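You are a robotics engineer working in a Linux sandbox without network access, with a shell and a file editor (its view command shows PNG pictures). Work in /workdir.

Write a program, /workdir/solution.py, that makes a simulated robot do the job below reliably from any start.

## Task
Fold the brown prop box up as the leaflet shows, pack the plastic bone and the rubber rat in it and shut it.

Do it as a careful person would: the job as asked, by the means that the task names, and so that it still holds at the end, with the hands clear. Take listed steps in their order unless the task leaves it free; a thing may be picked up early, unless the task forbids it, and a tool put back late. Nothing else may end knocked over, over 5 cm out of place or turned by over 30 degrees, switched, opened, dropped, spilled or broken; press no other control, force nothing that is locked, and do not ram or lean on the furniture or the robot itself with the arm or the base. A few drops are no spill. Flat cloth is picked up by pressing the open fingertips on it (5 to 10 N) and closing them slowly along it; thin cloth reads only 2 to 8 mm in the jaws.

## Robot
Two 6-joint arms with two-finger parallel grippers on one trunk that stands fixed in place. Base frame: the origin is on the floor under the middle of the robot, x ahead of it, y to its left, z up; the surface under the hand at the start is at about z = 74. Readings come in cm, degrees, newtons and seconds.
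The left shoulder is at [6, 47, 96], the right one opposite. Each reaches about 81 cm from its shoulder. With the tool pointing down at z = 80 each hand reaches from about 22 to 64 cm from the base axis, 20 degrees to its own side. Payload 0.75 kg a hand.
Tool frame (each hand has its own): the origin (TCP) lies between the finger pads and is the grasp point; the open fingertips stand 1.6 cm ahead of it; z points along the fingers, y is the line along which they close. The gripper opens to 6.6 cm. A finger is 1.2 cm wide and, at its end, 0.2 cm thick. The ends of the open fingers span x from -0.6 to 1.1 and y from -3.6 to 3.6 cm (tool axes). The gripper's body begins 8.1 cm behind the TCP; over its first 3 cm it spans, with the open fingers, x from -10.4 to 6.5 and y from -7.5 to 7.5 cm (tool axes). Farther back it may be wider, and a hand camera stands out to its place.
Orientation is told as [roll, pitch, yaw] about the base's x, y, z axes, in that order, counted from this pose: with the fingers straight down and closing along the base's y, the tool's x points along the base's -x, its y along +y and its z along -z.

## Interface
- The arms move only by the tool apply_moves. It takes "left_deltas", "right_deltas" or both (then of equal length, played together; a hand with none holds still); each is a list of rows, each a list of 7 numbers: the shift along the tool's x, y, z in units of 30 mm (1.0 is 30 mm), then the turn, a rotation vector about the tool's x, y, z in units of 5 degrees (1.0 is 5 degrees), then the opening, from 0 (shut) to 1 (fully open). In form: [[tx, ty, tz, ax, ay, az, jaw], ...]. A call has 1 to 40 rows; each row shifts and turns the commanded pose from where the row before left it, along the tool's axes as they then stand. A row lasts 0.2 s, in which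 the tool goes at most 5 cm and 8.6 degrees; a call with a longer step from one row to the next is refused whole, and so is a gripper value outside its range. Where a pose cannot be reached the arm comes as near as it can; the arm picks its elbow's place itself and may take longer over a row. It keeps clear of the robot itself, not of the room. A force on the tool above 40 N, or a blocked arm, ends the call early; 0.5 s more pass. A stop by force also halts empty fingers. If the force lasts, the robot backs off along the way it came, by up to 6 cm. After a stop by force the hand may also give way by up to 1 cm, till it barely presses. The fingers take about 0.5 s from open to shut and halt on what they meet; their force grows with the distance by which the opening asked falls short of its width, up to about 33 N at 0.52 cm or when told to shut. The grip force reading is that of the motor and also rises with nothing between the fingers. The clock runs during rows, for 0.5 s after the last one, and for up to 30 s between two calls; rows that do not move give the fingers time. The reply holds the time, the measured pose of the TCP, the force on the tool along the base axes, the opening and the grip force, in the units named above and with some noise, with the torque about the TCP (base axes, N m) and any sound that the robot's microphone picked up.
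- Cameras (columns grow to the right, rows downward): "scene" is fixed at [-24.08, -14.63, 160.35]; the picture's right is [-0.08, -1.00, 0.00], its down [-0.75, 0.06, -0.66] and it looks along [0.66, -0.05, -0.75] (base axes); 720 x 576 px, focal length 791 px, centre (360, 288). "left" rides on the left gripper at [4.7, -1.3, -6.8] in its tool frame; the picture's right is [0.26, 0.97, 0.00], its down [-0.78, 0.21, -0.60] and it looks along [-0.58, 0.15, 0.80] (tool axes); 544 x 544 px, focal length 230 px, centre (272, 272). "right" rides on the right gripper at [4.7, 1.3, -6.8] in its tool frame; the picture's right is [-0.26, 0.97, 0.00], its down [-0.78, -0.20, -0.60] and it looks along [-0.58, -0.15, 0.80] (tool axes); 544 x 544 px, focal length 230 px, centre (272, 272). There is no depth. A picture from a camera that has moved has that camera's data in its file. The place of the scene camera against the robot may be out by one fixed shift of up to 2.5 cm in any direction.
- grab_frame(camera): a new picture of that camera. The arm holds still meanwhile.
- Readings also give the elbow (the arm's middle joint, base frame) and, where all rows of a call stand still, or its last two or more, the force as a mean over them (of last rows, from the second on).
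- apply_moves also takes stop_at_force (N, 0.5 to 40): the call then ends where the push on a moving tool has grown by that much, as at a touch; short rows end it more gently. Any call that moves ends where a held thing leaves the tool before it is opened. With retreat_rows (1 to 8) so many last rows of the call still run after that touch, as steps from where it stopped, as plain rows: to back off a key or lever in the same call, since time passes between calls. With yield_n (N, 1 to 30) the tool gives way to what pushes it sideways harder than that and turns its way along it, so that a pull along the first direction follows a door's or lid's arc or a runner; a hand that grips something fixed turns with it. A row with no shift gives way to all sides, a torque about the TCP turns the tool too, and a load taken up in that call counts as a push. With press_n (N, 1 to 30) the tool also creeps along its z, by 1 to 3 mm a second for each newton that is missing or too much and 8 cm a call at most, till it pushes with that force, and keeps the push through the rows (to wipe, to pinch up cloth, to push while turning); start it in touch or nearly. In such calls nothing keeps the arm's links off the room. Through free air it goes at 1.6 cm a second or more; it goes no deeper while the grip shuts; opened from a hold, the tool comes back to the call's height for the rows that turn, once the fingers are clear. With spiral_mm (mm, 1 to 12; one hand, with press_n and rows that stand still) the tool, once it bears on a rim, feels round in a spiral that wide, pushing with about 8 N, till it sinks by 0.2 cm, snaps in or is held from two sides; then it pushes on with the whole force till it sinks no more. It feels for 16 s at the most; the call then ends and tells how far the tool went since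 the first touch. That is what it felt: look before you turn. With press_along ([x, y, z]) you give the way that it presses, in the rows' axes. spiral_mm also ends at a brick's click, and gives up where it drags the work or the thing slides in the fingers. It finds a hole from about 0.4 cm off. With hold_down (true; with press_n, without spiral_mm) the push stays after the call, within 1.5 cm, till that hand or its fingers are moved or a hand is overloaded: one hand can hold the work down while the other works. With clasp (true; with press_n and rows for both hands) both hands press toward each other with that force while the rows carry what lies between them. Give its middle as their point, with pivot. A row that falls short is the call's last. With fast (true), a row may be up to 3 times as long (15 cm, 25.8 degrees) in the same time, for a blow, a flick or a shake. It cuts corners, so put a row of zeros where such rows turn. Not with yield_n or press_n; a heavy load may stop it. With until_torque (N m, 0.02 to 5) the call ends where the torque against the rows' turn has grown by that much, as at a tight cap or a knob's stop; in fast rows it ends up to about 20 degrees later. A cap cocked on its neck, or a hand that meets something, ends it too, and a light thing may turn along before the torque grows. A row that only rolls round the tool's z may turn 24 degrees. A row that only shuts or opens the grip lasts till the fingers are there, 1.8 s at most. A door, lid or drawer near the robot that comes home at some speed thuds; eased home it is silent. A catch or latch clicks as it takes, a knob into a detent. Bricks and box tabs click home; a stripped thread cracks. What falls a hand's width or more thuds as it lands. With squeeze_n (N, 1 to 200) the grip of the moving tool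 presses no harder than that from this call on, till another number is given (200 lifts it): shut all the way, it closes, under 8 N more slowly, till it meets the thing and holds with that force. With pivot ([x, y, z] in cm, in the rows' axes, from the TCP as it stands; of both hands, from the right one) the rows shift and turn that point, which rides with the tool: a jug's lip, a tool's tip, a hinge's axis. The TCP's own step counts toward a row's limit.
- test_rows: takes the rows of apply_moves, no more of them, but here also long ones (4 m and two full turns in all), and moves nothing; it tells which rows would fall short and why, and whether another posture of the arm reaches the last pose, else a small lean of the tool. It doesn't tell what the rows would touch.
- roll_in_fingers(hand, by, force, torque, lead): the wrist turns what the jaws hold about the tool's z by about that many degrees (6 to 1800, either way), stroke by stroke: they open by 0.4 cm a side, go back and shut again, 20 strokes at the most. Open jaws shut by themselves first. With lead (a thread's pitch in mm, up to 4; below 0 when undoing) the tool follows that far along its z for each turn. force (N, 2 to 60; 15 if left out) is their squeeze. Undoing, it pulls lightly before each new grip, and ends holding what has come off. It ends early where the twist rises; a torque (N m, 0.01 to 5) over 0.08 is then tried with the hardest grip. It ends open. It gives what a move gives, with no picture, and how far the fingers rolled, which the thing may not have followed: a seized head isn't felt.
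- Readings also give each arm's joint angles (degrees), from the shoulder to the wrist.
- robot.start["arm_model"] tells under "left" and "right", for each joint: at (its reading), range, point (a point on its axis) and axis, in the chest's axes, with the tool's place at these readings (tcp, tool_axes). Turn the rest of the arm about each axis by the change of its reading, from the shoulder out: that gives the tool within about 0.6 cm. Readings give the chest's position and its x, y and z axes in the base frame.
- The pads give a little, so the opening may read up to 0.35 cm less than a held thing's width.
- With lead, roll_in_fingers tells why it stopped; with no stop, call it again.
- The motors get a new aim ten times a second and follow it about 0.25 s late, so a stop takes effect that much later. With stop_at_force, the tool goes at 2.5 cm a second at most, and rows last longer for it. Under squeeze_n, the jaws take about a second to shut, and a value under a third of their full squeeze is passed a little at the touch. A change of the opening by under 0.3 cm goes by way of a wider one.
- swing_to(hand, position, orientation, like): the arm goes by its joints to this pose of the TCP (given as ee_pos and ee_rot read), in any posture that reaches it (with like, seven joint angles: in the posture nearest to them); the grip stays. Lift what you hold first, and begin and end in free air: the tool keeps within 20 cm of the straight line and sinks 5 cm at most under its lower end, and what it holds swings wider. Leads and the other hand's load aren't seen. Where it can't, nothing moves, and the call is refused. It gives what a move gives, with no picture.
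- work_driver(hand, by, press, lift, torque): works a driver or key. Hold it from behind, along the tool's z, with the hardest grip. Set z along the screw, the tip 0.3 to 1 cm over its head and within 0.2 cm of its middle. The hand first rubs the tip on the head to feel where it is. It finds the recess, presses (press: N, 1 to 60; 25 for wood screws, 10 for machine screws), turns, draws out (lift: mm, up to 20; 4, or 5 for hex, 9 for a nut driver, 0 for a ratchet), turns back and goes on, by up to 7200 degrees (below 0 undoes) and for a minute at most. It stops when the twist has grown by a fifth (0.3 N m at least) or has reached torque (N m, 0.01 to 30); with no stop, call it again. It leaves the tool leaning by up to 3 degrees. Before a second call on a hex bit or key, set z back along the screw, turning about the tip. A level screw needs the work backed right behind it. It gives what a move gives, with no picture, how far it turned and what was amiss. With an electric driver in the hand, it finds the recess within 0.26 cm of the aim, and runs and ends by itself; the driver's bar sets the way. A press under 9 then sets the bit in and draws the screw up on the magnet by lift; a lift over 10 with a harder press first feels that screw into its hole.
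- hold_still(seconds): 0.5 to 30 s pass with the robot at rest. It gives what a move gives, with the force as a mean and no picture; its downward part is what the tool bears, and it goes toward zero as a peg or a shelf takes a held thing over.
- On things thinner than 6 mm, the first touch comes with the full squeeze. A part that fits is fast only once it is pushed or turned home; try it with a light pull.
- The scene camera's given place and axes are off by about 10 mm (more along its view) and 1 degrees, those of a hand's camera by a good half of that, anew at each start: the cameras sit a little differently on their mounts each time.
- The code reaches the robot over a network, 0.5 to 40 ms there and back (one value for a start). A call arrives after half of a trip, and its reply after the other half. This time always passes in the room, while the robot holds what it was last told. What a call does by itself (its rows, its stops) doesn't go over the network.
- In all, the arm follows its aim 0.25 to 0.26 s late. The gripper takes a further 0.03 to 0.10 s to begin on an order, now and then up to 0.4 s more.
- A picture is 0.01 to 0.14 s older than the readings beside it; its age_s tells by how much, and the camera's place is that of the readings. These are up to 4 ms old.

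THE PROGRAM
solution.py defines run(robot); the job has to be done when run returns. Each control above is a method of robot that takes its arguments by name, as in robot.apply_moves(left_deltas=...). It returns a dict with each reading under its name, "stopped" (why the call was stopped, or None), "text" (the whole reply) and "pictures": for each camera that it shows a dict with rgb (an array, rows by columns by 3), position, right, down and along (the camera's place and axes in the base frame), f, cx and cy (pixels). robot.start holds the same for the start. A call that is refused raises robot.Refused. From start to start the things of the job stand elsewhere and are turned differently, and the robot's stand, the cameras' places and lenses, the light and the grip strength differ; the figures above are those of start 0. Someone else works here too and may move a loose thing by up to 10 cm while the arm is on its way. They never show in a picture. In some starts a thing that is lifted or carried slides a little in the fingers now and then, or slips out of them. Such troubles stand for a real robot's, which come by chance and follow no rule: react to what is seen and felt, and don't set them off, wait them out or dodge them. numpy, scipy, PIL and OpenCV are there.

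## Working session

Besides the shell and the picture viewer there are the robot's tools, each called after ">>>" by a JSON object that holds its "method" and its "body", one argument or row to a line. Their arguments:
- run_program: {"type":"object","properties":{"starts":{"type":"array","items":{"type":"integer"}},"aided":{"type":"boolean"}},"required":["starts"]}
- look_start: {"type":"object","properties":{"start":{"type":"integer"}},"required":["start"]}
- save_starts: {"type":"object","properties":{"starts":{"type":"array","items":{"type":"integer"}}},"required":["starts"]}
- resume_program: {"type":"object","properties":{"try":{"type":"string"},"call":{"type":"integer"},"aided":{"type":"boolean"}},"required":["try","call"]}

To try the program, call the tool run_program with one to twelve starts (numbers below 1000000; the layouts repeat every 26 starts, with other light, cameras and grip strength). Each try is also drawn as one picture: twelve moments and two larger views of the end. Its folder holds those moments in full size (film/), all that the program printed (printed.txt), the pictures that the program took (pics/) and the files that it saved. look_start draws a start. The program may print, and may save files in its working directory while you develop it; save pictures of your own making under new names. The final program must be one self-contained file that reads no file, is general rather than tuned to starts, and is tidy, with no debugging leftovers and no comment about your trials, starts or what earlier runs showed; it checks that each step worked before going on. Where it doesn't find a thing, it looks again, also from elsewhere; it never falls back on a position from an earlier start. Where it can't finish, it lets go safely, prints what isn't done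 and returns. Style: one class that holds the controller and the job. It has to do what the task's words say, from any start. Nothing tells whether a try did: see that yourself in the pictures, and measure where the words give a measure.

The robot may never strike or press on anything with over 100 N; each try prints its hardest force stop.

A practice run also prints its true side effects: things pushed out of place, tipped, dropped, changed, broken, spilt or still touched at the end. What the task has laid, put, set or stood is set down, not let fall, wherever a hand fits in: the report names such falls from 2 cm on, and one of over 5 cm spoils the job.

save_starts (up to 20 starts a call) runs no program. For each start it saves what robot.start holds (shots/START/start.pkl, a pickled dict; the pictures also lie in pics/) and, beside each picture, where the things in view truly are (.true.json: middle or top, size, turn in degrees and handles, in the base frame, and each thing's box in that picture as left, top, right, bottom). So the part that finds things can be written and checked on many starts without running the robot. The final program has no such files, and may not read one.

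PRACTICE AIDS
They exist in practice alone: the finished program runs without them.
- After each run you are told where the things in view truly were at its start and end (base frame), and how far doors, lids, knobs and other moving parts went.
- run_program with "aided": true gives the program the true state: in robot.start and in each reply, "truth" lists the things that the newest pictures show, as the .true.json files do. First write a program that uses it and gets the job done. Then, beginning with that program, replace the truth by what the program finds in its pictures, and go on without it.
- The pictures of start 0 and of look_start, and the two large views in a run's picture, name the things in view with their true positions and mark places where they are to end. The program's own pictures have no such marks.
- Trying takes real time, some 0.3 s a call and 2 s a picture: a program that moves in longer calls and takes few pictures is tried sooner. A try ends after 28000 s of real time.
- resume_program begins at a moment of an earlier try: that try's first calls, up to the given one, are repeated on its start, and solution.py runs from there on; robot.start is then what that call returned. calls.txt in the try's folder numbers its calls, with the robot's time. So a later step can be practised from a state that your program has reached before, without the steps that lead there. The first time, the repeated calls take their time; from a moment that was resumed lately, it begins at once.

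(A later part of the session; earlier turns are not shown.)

```bash
cd /workdir; cat fin/h_fold.py
```

```text
    # ------------------------------------------------------------ folding with one hand

    def seat(self, flap, inside, angle, width, roll, press):
        """Set the inner fingertip on the card and the outer one beside the panel's edge."""
        origin, frame = self.frame()
        beyond = .3 * unit((origin + frame @ flap.hinge - SHOULDER['right']) * [1, 1, 0]) @ frame
        self.approach('right', *(flap.way(inside, z, roll, width).shifted(beyond) for z in (7, flap.length * sin(angle) + 1.5, 1.2)))
        self.move('right', flap.way(inside, .2, roll, width, press=3, rows=3), flap.way(inside, .2, roll, width, press=press, rows=4))

    def stroke(self, flap, angle, pinch, top=42, on_to=0, hold=4):
        """Pinch the panel's edge and roll the hand, so that friction lifts it.  Gives the angle reached, or None if it slips."""
        *squeezes, dip, toe, straighter = pinch if angle < 14 else (9, 9, *pinch[2:])
        flap = replace(flap, slant=flap.slant - straighter).toed(toe)
        inside = max(-2.4, flap.length * cos(angle) + .85 + .25 * (angle > 12) - OPEN)
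        level = (dip - np.degrees(.22 / flap.span(inside, 0, angle))) * (angle < 20)
        width, way = flap.span(inside, level, angle), partial(flap.way, inside, .2)
        self.seat(flap, inside, angle, min(OPEN, width + 1), level, PINCHING[0][2])
        biting = [way(level + roll, width, width - bite, press, inward=inward) for roll, bite, press, inward in PINCHING]
        self.move('right', way(level, width, width, PINCHING[0][2], 3), *biting, squeeze_n=8)
        place = inside + (angle < 28) * max(0, width - self.width('right') - .15)       # the card may have slid under the inner finger
        roll, peak, ways, eased = level + PINCHING[-1][0], angle, [], 19
        caught = angle > 28 or self.reply['right_grip_force'] > 3

        def against(a, roll, bite, press):
            return way(roll, flap.gap(place, roll, a), flap.gap(place, roll, a) - bite, press)

        if caught:
            for roll in np.linspace(roll + 3, top, int(top / 4)):
                peak = roll + np.degrees(np.arcsin(min(.95, sin(angle) - place * sin(roll) / flap.length)))
                width = flap.span(place, roll, peak)
                ways.append(way(roll, width, width - 1.5, np.interp(roll, [20, 42], [26, 22]), inward=3))
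            split = 2 * (squeezes[0] != squeezes[1])
            for part, squeeze in zip((ways[:split], ways[split:]), squeezes):
                if part:
                    self.move('right', *part, squeeze_n=squeeze)
            caught = self.reply['right_grip_force'] > 3 or peak > top + 35
        if caught:
            if on_to > peak > top + 40:
                self.move('right', *(against(a, top, .3, eased) for a in np.linspace(peak, on_to, 8)), squeeze_n=22, learn=False)
                peak = on_to
            self.wait(hold)
        rest = max(angle, .55 * (peak - 25))
        wide, half = min(OPEN, flap.gap(place, 0, rest) + 1.2), roll / 2 * (peak <= 90)
        if peak > 90:
            back = [against(a, np.interp(a, [rest, 90, peak], [0, 5, top]), -.3, eased) for a in np.linspace(peak, rest, 12)[1:]]
        else:
            back = [way(roll - 1, width, press=15), way(roll - 2, wide, press=14, rows=4), way(half, wide, press=10)]
        self.move('right', *back, way(half, wide, press=10, rows=2), flap.way(inside, 1.2, half, wide, rows=3),
                  flap.way(inside, 7, 0, wide), learn=False)
        return peak if caught else None

    def overbend(self, flap, angle, schedule, effort):
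        """Bend a half-raised panel far beyond upright and hold it there, so that it springs back to upright."""
        schedule = [(a, roll, press + 6 * effort) for a, roll, press in schedule]
        inside, press = max(-4.3, flap.length * cos(angle) - 5.8), schedule[0][2]
        wide = min(OPEN, flap.gap(inside, 0, angle) + 1)
        self.seat(flap, inside, angle, wide, 0, press)
        angles, rolls, presses = np.array([(angle, 0, press)] + [row for row in schedule if row[0] > angle + 4]).T

        def against(a, bite, share):
            roll = np.interp(a, angles, rolls)
            width = flap.gap(inside, roll, a)
            return flap.way(inside, .2, roll, width, width - bite, share * np.interp(a, angles, presses))

        sweep = np.linspace(angle, angles[-1], int((angles[-1] - angle) / 5) + 2)
        self.move('right', *(against(a, .2, 1) for a in sweep), squeeze_n=30, learn=False)
        self.wait(7 + 4 * effort)
        self.move('right', *(against(a, 0, .8) for a in sweep[::-2] if a > .6 * angles[-1] - 14),
                  flap.way(inside, .2, 0, wide, press=press / 2, rows=3), learn=False)
        self.move('right', flap.way(inside, 1, 0, wide, rows=3), flap.way(inside, 7, 0, wide))
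        return angles[-1]

    def sprung_back(self, name, before, peak, spread=5):
        """A crease has been bent to `peak`, if all went well; otherwise it is as before."""
        hoped = max(before, .62 * (peak - 12))
        self.disturbed()
        self.expect(name, .35 * before + .65 * hoped, max(spread, (hoped - before) / 3))

    def crease(self, name, goal, enough, schedule):
        """Work a panel up until it stands at `goal` by itself."""
        slips = overbends = 0
        for _ in range(12):
            flap, = self.arrange(name, Flap.outlooks)
            angle = self.angle(name)
            if angle < 55:
                nearly_there = angle > 38 and goal < 60
                peak = self.stroke(flap, angle, PINCHES[slips], top=24 if nearly_there else 42, on_to=min(125, 1.67 * goal + 24))
            else:
                peak, overbends = self.overbend(flap, angle, schedule, min(2, self.bends[name])), overbends + 1
                self.bends[name] += 1
            slips += peak is None
            self.sprung_back(name, angle, peak or 30, 9)
            for ear in (other for other in NAMES if PANELS[other][0] == name and angle >= 55):
                self.expect(ear, self.angle(ear) - 2, 4.5)
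            if self.angle(name) < 28:
                self.locate('right', flap.side_looks())
                self.fresh = None
            self.locate('right', flap.outlooks())
            if self.angle(name) >= goal or slips == len(PINCHES) or overbends == 2:
                break
        if self.angle(name) < enough:
            raise Stuck(f'the {name} does not stay up')

    def turn_ear(self, name):
        """Sweep an ear in, past its place, until it stays across the end of the tray."""
        for attempt in range(5):
            second = bool(self.angle(name) > 24)
            ear = self.arrange(name, lambda *ears: ears[second].outlooks())[second]
            ear = replace(ear, wall=self.angle(PANELS[name][0]))
            angle, peak = self.angle(name), ear.sweep[-1][1] + 5 * max(0, attempt - 1) * second
            start = angle if second else angle - 14
            self.approach('right', *(ear.astride(start, z) for z in (8.5, 6, 1.5)), ear.way(start, 1, wider=3))
            self.move('right', ear.way(start, press=3, rows=3, wider=3), ear.way(start, press=11, rows=3, wider=3))
            self.move('right', *(ear.way(a, press=11, wider=max(0, angle - a) / 5) for a in np.linspace(start, peak, int((peak - start) / 6))),
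                      squeeze_n=15, learn=False)
            self.wait(6 if second else .5)
            rest = .6 * (peak - 14) - 4
            self.move('right', *(ear.way(a, press=6) for a in np.linspace(peak, rest, 5)), ear.way(rest, press=4.5, rows=2, wider=1),
                      ear.way(rest, 1.2, rows=3, wider=1), ear.way(rest, 8, wider=1), learn=False)
            self.sprung_back(name, angle, peak - 10)
            self.disturbed(.5, 4)
            self.locate('right', replace(ear, sweep=EAR_SWEEPS[1]).outlooks())
            if self.angle(name) > 73 - 3 * max(0, attempt - 1):
                return
        raise Stuck(f'the {name} does not stay in')

    def inner_slope(self):
        """The angle from the top of the front wall to the free edge of the inner wall."""
        inner = self.angle('inner wall')
        return self.angle('wall top') + atan2(4.58 * sin(inner), .68 + 4.58 * cos(inner))

    def lift_inner_edge(self):
        """Raise the edge of the inner wall just enough for a finger to get under it; more would weaken the wrong crease."""
        for pinch in ((9, 9, -1, 4, 0), *PINCHES):
            flap, = self.arrange('inner wall', Flap.outlooks)
            lifted = self.stroke(flap, max(0, self.inner_slope()), pinch, top=30, hold=3) is not None
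            self.disturbed()
            for name in ('wall top', 'inner wall'):
                self.expect(name, self.angle(name) + 3 * lifted, 3.5)
            self.locate('right', flap.outlooks())
            if lifted or self.inner_slope() >= 11:
                return
        if self.inner_slope() < 4:
            raise Stuck('the inner wall cannot be lifted')

    # ------------------------------------------------------------ folding with both hands

    def hold(self, hand, way, press):
        self.travel(hand, way.raised(11))
        self.touch_down(hand, replace(way, push=-press * UP))
        self.disturbed(.3, 1)

    def bend_wall_top(self):
        """With the front wall held flat, bend the inner wall up at the crease on top of the front wall."""
        for goal in (7, 12, 16):
            if self.inner_slope() < goal:
                self.lift_inner_edge()
            left, holder = self.arrange('wall top', Across.front_outlooks)
            self.hold('right', holder, 25)
            self.locate('left', left.front_outlooks())
            start = self.inner_slope()
            self.move('left', left.front((22, 7), 46, 2.5), left.front((21, 2), 46, 2.5), left.front((20, .2), 46, 2.5, push=(0, -2), rows=4))
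            self.move('left', *map(left.under_inner_wall, np.r_[0, np.linspace(min(start, 34), 34, 4)]), learn=False)
            self.move('left', *(left.front((14.9, .2), 46, 2.5, push=(0, -3), rows=rows) for rows in (5, 2)), learn=False)
            for places in (TOP_BENDING[:3], TOP_BENDING[3:]):
                self.move('left', *(left.under_inner_wall(*place) for place in places), learn=False)
            self.wait(5)
            self.move('left', left.under_inner_wall(90), left.under_inner_wall(60), left.front((20, 3), 50, 3.5),
                      left.front((20, 8), 46, 3.5), learn=False)
            self.lift_off('right')
            self.sprung_back('wall top', start, 96)
            self.expect('inner wall', 15, 4)
            self.locate('left', left.front_outlooks())
            if self.inner_slope() > 40:
                return
        raise Stuck('the top of the front wall does not bend')

    def lift_front_wall(self, left):
        """Pull the front wall up by the inner wall, far enough for the fingers to get behind it."""
        for _ in range(3):
            if self.angle('front wall') > 13:
                return
            grip = partial(left.round_inner_wall, top=self.inner_slope())
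            wall = self.angle('front wall')
            self.move('left', grip(wall, width=3.2, out=8), grip(wall, width=3.2, out=4))
            self.move('left', grip(wall, width=3.2), grip(wall, width=0, rows=5), grip(wall, width=0, rows=3), squeeze_n=25, learn=False)
            self.move('left', *(grip(a, width=0, lift=min(6, a / 3)) for a in (max(wall, 10), 20, 30, 36)))
            self.wait(3)
            self.move('left', grip(22, width=0), grip(22, width=3.2, rows=4), grip(22, width=3.2, out=5))
            self.disturbed(.3, 1)
            self.expect('front wall', 15, 7)
            self.locate('left', left.front_outlooks())
        if self.angle('front wall') < 10:
            raise Stuck('the front wall does not come up')

    def roll_in(self, left):
        """Stand the front wall up and turn the inner wall down over the ears."""
        wall = self.angle('front wall')
        if wall < 38:
            self.move('left', left.front((17.3, 8), 30), left.front((16, 3.5), 42), left.front((15, 1.2), 50))
            for angles in ((wall - 5, wall + 5, wall + 15), (max(48, wall + 20), 60), (72, 80, 86)):
                self.move('left', *map(left.under_front_wall, angles))
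            self.wait(3)
            self.move('left', left.under_front_wall(65), left.under_front_wall(45, .5), left.rolling_in(0, 1.5))
        else:
            self.move('left', left.rolling_in(0, 4), left.rolling_in(0, 1.5))
        for stage in range(len(ROLLING) - 1):
            self.move('left', *map(left.rolling_in, np.linspace(stage, stage + 1, 6)[stage > 0:]), squeeze_n=40, learn=False)
        self.move('left', left.front((8.85, .1), 6, 3.3, push=(-2, -5), rows=5), left.front((8.85, 0), 6, 3.3, push=(-2, -7), rows=3), learn=False)
        for width, jaw, press in ((2.4, 2.4, 4), (1.7, 1.6, 3), (1.1, .8, 0), (1, 0, 0)):
            self.move('left', left.front((8.85, .1), 5, width, jaw, (0, -press), 5), learn=False)
        self.move('left', left.front((9, .6), 5, 1.3, 0, rows=2), left.front((9.6, .8), 5, 2.6, rows=4), learn=False)

    def pull_home(self, left):
        """Squeeze the rolled wall at its foot and pull it down until its tabs click into the base."""
        self.move('left', left.front((9.6, .9), 1, 2.6, rows=3))
        for squeeze, pulls in ((10, (16,)), (33, (15, 28, 10, 30))):
            self.move('left', left.front((8.85, .9), 1, 1, .8, rows=5), left.front((8.85, .9), 1, 1, 0, rows=5), squeeze_n=squeeze, learn=False)
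            for pull in pulls:
                if self.heard.count('click') < 2:
                    self.move('left', left.front((8.85, .7), 1, 1, 0, (0, -pull), 5), learn=False)
        self.move('left', left.front((8.85, .9), 1, 1, 0, rows=3), left.front((9.6, 1), 2, 2.6, rows=4), left.front((9.6, 7.5), 6, 2.6))

    def press_rim(self):
        """Press the top of the rolled wall flat."""
        way, = self.arrange('wall rim', lambda way: [way.raised(8)])
        self.move('right', way.raised(5), way.raised(1))
        for press in (5, 15, 25):
            self.move('right', replace(way, push=-press * UP, rows=4), learn=False)
        self.lift_off('right', 8)
        self.disturbed(.5, 1.5)
        self.locate('right', [way.raised(8)])

    def roll_front_wall(self):
        for _ in range(3):
            left, holder = self.arrange('front wall', Across.front_outlooks)
            self.hold('right', holder, 25)
            self.locate('left', left.front_outlooks())
            if self.angle('front wall') < 78:
                self.lift_front_wall(left)
                self.roll_in(left)
            else:
                self.move('left', left.front((9.6, 8), 3, 2.8), left.front((9.6, 4), 2, 2.8))
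            self.pull_home(left)
            self.lift_off('right')
            self.disturbed(.6, 1.5)
            locked = 'click' in self.heard
            for name, angle, spread in (('front wall', 89, 12), ('wall top', 82, 6), ('inner wall', 97, 12), ('left side', 90, 3),
                                        ('right side', 90, 3), ('left front ear', 90, 4), ('right front ear', 90, 4)):
                self.expect(name, angle, 1.5 if locked else spread)
            self.locate('left', left.front_outlooks())
            if self.angle('front wall') > 78:
                self.press_rim()
                if 'click' in self.heard:
                    self.expect('wall top', 92, 2)
                    self.expect('inner wall', 88, 2)
                    self.locked = True
                    return
        raise Stuck('the tabs of the front wall do not lock')

    def raise_back_wall(self):
        """With the base held down, swing the lid up by its flap, which creases the back wall."""
        for _ in range(3):
            right, holder = self.arrange('back wall', lambda right, _: right.flap_outlooks(self.angle('back wall'), self.angle('lid flap')))
            if 'left' not in self.studied:
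                self.study('left', 5)
            self.hold('left', holder, 20)
            start = self.angle('back wall') + self.angle('lid')
            self.locate('right', right.flap_outlooks(start, self.angle('lid flap')))
            grip = partial(right.round_lid_flap, flap=self.angle('lid flap'))
            self.move('right', grip(start, width=3.5, out=7), grip(start, width=3.5, out=3))
            self.move('right', grip(start, width=3.5), grip(start, width=0, rows=5), grip(start, width=0), squeeze_n=15, learn=False)
            for rises in ((8, 16), (24, 35), (50, 65), (80,)):
                self.move('right', *(grip(max(rise, start), width=0, lift=1) for rise in rises))
            self.wait(3)
            self.move('right', grip(60, width=0), grip(40, width=0), grip(40, width=3.5, rows=4), grip(40, width=3.5, out=5))
            self.lift_off('left')
            self.disturbed(.6, 1.5)
            self.expect('back wall', 22, 8)
            self.expect('lid', 3, 4.5)
            self.locate('right', right.flap_outlooks(30, self.angle('lid flap')))
            if self.angle('back wall') + self.angle('lid') > 18:
                return
        raise Stuck('the back wall does not come up')

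    def lid_is_shut(self):
        return self.angle('back wall') + self.angle('lid') > 168

    def hold_front_wall(self, left):
        """Press on the front wall's outer edge; fingers that slip astride the wall would tilt the box, so they are set afresh."""
        for out in (0, .2, .4):
            self.locate('left', [replace(left.on_wall_top(11, 4), jaw=OPEN)])
            self.move('left', left.on_wall_top(8, 2.5, rows=4), left.on_wall_top(5.6, 1.2))
            self.move('left', left.on_wall_top(5.55, out - .1, rows=4))
            self.move('left', left.on_wall_top(5.2, out, 3, rows=3), left.on_wall_top(5.2, out, 20, rows=5))
            self.disturbed(.3, 1)
            if self.here('left', measured=True).p[2] > left.on_wall_top(4.7).p[2]:
                return
            self.release_front_wall(left)
        raise Stuck('the front wall cannot be held')

    def release_front_wall(self, left):
        self.move('left', replace(left.on_wall_top(5.2, rows=4), jaw=1.6), replace(left.on_wall_top(5.8, 1.5, rows=3), jaw=1.8), left.on_wall_top(11, 7))

    def press_lid(self, right):
        self.move('right', right.on_lid(5.7, 7), right.on_lid(5.6, 12), learn=False)
        self.wait(10)
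        self.move('right', right.on_lid(5.9, rows=3), right.on_lid(7, rows=3), right.on_lid(14), right.over_lid())

    def check_lid(self):
        """Look at the lid after it has had time to spring open, and keep the posture that explains the picture best."""
        self.wait(8)
        self.disturbed(1, 2.5)
        shot, before, results = self.shoot('right'), (self.state, self.doubt), []
        for posture in LID_POSTURES:
            self.state, self.doubt = (x.copy() for x in before)
            for name, belief in zip(('back wall', 'lid', 'lid flap'), posture):
                self.expect(name, *belief)
            fits = self.update(shot, slack=0)
            results.append((self.agreement(shot) + 20 * fits, fits, self.state, self.doubt))
        _, fits, self.state, self.doubt = max(results, key=lambda result: result[0])
        if not fits:
            self.find_box('right')

    def shut(self):
        """Hold the front wall, swing the lid over, tuck its flap in behind the wall and press it home."""
        for _ in range(3):
            right, left = self.arrange('lid', lambda right, _: right.lid_outlooks())
            self.hold_front_wall(left)
            self.locate('right', right.lid_outlooks())
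            wall = self.angle('back wall')
            lid = min(self.angle('lid'), 122 - wall)
            behind = right.behind_lid(wall, lid, 13, -65, push=0, off=4)
            self.travel('right', right.between((-36, 24), -40))
            self.move('right', right.between((min(-33, behind.p[1] - 4), behind.p[2] + 2), -65), behind)
            for ways in right.closing(wall, lid, self.angle('lid flap')):
                self.move('right', *ways, squeeze_n=40, learn=False)
            self.release_front_wall(left)
            self.move('right', right.tucking(8, 8.4, (0, -5), 1.2), learn=False)
            self.press_lid(right)
            for name in ('back wall', 'lid', 'left back ear', 'right back ear'):
                self.expect(name, 90, 2)
            self.park('left')
            self.check_lid()
            if 158 < self.angle('back wall') + self.angle('lid') < 173:
                self.travel('right', right.on_lid(13))
                self.press_lid(right)
                self.check_lid()
            if self.lid_is_shut():
                return
        raise Stuck('the lid does not stay shut')
```

```bash
cd /workdir; awk '/== 14 /{f=1} f' runs/082_start118/log.txt | cut -c1-200; head -16 runs/082_start118/log.txt | cut -c1-200; grep -n "item\|rat" runs/082_start118/log.txt | cut -c1-160 | head -30
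```

```text
#608 == 14 packing the rubber rat t=1491 real=2066
#608  carry rubber rat -0.0 left (38,-9,-75) (0.5,0.2,-0.8)
#608  carry rubber rat 1.3 left (30,12,300) (0.5,0.1,-0.9)
#611   sight rubber rat True (54.9,9.8,66.0) 
#611  carry rubber rat 1.3 left (30,12,300) (0.5,0.1,-0.9)
#613     l (14.4,15.4,4.7) e(-0.2,0.0,-0.1) r(-0.4,0.3,0.1) j6.6 w6.6 F(3,-2,5) 
#614     l (15.7,15.5,1.6) e(-0.1,-0.1,0.0) r(0.0,0.2,-0.3) j6.6 w6.6 F(-13,17,6) 
#615     l (15.8,15.6,0.8) e(0.0,0.0,-0.2) r(0.1,0.1,-0.1) j0.0 w3.1 F(-9,11,5) 
#616     l (16.1,15.5,8.5) e(0.3,-0.2,0.0) r(0.0,0.1,0.0) j0.0 w3.1 F(-2,1,-8) 
#617     l (-8.7,19.9,8.6) e(0.1,-0.2,0.1) r(-0.2,-0.3,-0.1) j0.0 w3.1 F(6,-16,-7) 
#618     l (-8.7,19.9,1.2) e(0.0,-0.2,0.1) r(-0.2,-0.4,-0.2) j0.0 w3.1 F(-3,7,5) 
#619     l (-8.5,20.0,11.4) e(0.2,0.0,0.3) r(-0.3,0.0,0.1) j6.6 w6.5 F(0,0,-8) 
#621   sight rubber rat True (30.0,11.4,120.0) 
#621  carry rubber rat 2.4 right (43,-8,285) (0.0,0.4,-0.9)
#621  carry rubber rat 2.4 right (43,-8,285) (0.0,0.4,-0.9)
#624   sight rubber rat True (30.3,11.4,120.0) 
#624  carry rubber rat 2.4 right (43,-8,285) (0.0,0.4,-0.9)
#626     r (-8.6,18.5,4.4) e(0.0,0.0,0.0) r(-0.3,-0.8,-0.1) j6.6 w6.6 F(2,4,6) 
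#627     r (-8.6,19.5,1.1) e(0.0,0.1,0.0) r(-0.3,-0.6,0.1) j6.6 w6.6 F(-11,-18,5) 
#628     r (-8.6,19.2,0.4) e(-0.1,-0.2,-0.4) r(-0.7,-0.2,0.1) j0.0 w0.0 F(-9,-15,4) 
#629     r (-8.7,19.4,10.1) e(-0.1,0.0,0.1) r(-0.3,-0.4,-0.1) j1.8 w1.8 F(0,-1,-9) 
#632   sight rubber rat False  
#635   sight rubber rat False  
#638   sight rubber rat False  
#641   sight rubber rat False  
#644   sight rubber rat False  
#647   sight rubber rat False  
#650   sight rubber rat False  
#653   sight rubber rat False  
#656   sight rubber rat False  
#659   sight rubber rat False  
#662   sight rubber rat False  
#665   sight rubber rat False  
#668   sight rubber rat False  
#671   sight rubber rat False  
#674   sight rubber rat False  
#677   sight rubber rat False  
#677 == SETBACK packing the rubber rat the rubber rat is nowhere to be seen 
#680   look r ok 141:0.85 (41,-7,5) 
#680 == 14 packing the rubber rat t=1652 real=2238
#680 == FAIL Traceback (most recent call last):
  File "solution.py", line 2342, in go
    try: s.run()
         ~~~~~^^
  File "solution.py", line 2244, in run
    work()
    ~~~~^^
  File "solution.py", line 2335, in perform
    try: work()
         ~~~~^^
  File "solution.py", line 2198, in pack
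    margin = self.plan_carry(name, *self.slots())[0]
             ~~~~~~~~~~~~~~~^^^^^^^^^^^^^^^^^^^^^
  File "solution.py", line 2315, in plan_carry
    r=super().plan_carry(name,*a,**k); s.say(' carry',name,f'{r[0]:.1f}',r[1],*([V(r[2],0),V(r[3][0].R[:,2])] if r[1] else [])); return r
  File "solution.py", line 2067, in plan_carry
    picks, obstacles, plans = self.items[name] + np.outer(twists + [0, 180] * 3, [0, 0, 1]), self.in_the_way(name), []
                              ~~~~~~~~~~^^^^^^
KeyError: 'rubber rat'

#680 == END t=1652 real=2238 False []
#0 == 0 finding the things t=0 real=0
#7   look s ok 228:0.98 (38,-15,-35) 
#9   look r ok 214:1.00 (36,-14,-35) 
#11   look r ok 170:0.99 (36,-13,-35) 
#13   look r ok 131:1.00 (36,-13,-35) 
#15   look r BAD 19:1.00 (36,-13,-35) 
#17   look r ok 195:1.00 (36,-13,-35) 
#17 == 1 measuring the right hand t=28 real=48
#19   look r ok 144:0.95 (37,-13,-35) 
#21   look r ok 156:0.99 (37,-13,-35) 
#23   look r ok 209:0.99 (36,-13,-35) 
#25   look r ok 50:0.94 (36,-13,-35) 
#27   look r ok 172:0.97 (37,-13,-35) 
#29   look r ok 115:1.00 (37,-13,-35) 
#31   look r ok 83:0.98 (37,-13,-35) 
#31 == 2 raising the right side t=68 real=96
505:#608 == 14 packing the rubber rat t=1491 real=2066
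506:#608  carry rubber rat -0.0 left (38,-9,-75) (0.5,0.2,-0.8)
507:#608  carry rubber rat 1.3 left (30,12,300) (0.5,0.1,-0.9)
508:#611   sight rubber rat True (54.9,9.8,66.0) 
509:#611  carry rubber rat 1.3 left (30,12,300) (0.5,0.1,-0.9)
517:#621   sight rubber rat True (30.0,11.4,120.0) 
518:#621  carry rubber rat 2.4 right (43,-8,285) (0.0,0.4,-0.9)
519:#621  carry rubber rat 2.4 right (43,-8,285) (0.0,0.4,-0.9)
520:#624   sight rubber rat True (30.3,11.4,120.0) 
521:#624  carry rubber rat 2.4 right (43,-8,285) (0.0,0.4,-0.9)
526:#632   sight rubber rat False  
527:#635   sight rubber rat False  
528:#638   sight rubber rat False  
529:#641   sight rubber rat False  
530:#644   sight rubber rat False  
531:#647   sight rubber rat False  
532:#650   sight rubber rat False  
533:#653   sight rubber rat False  
534:#656   sight rubber rat False  
535:#659   sight rubber rat False  
536:#662   sight rubber rat False  
537:#665   sight rubber rat False  
538:#668   sight rubber rat False  
539:#671   sight rubber rat False  
540:#674   sight rubber rat False  
541:#677   sight rubber rat False  
542:#677 == SETBACK packing the rubber rat the rubber rat is nowhere to be seen 
544:#680 == 14 packing the rubber rat t=1652 real=2238
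561:    picks, obstacles, plans = self.items[name] + np.outer(twists + [0, 180] * 3, [0, 0, 1]), self.in_the_way(name), []
563:KeyError: 'rubber rat'
```

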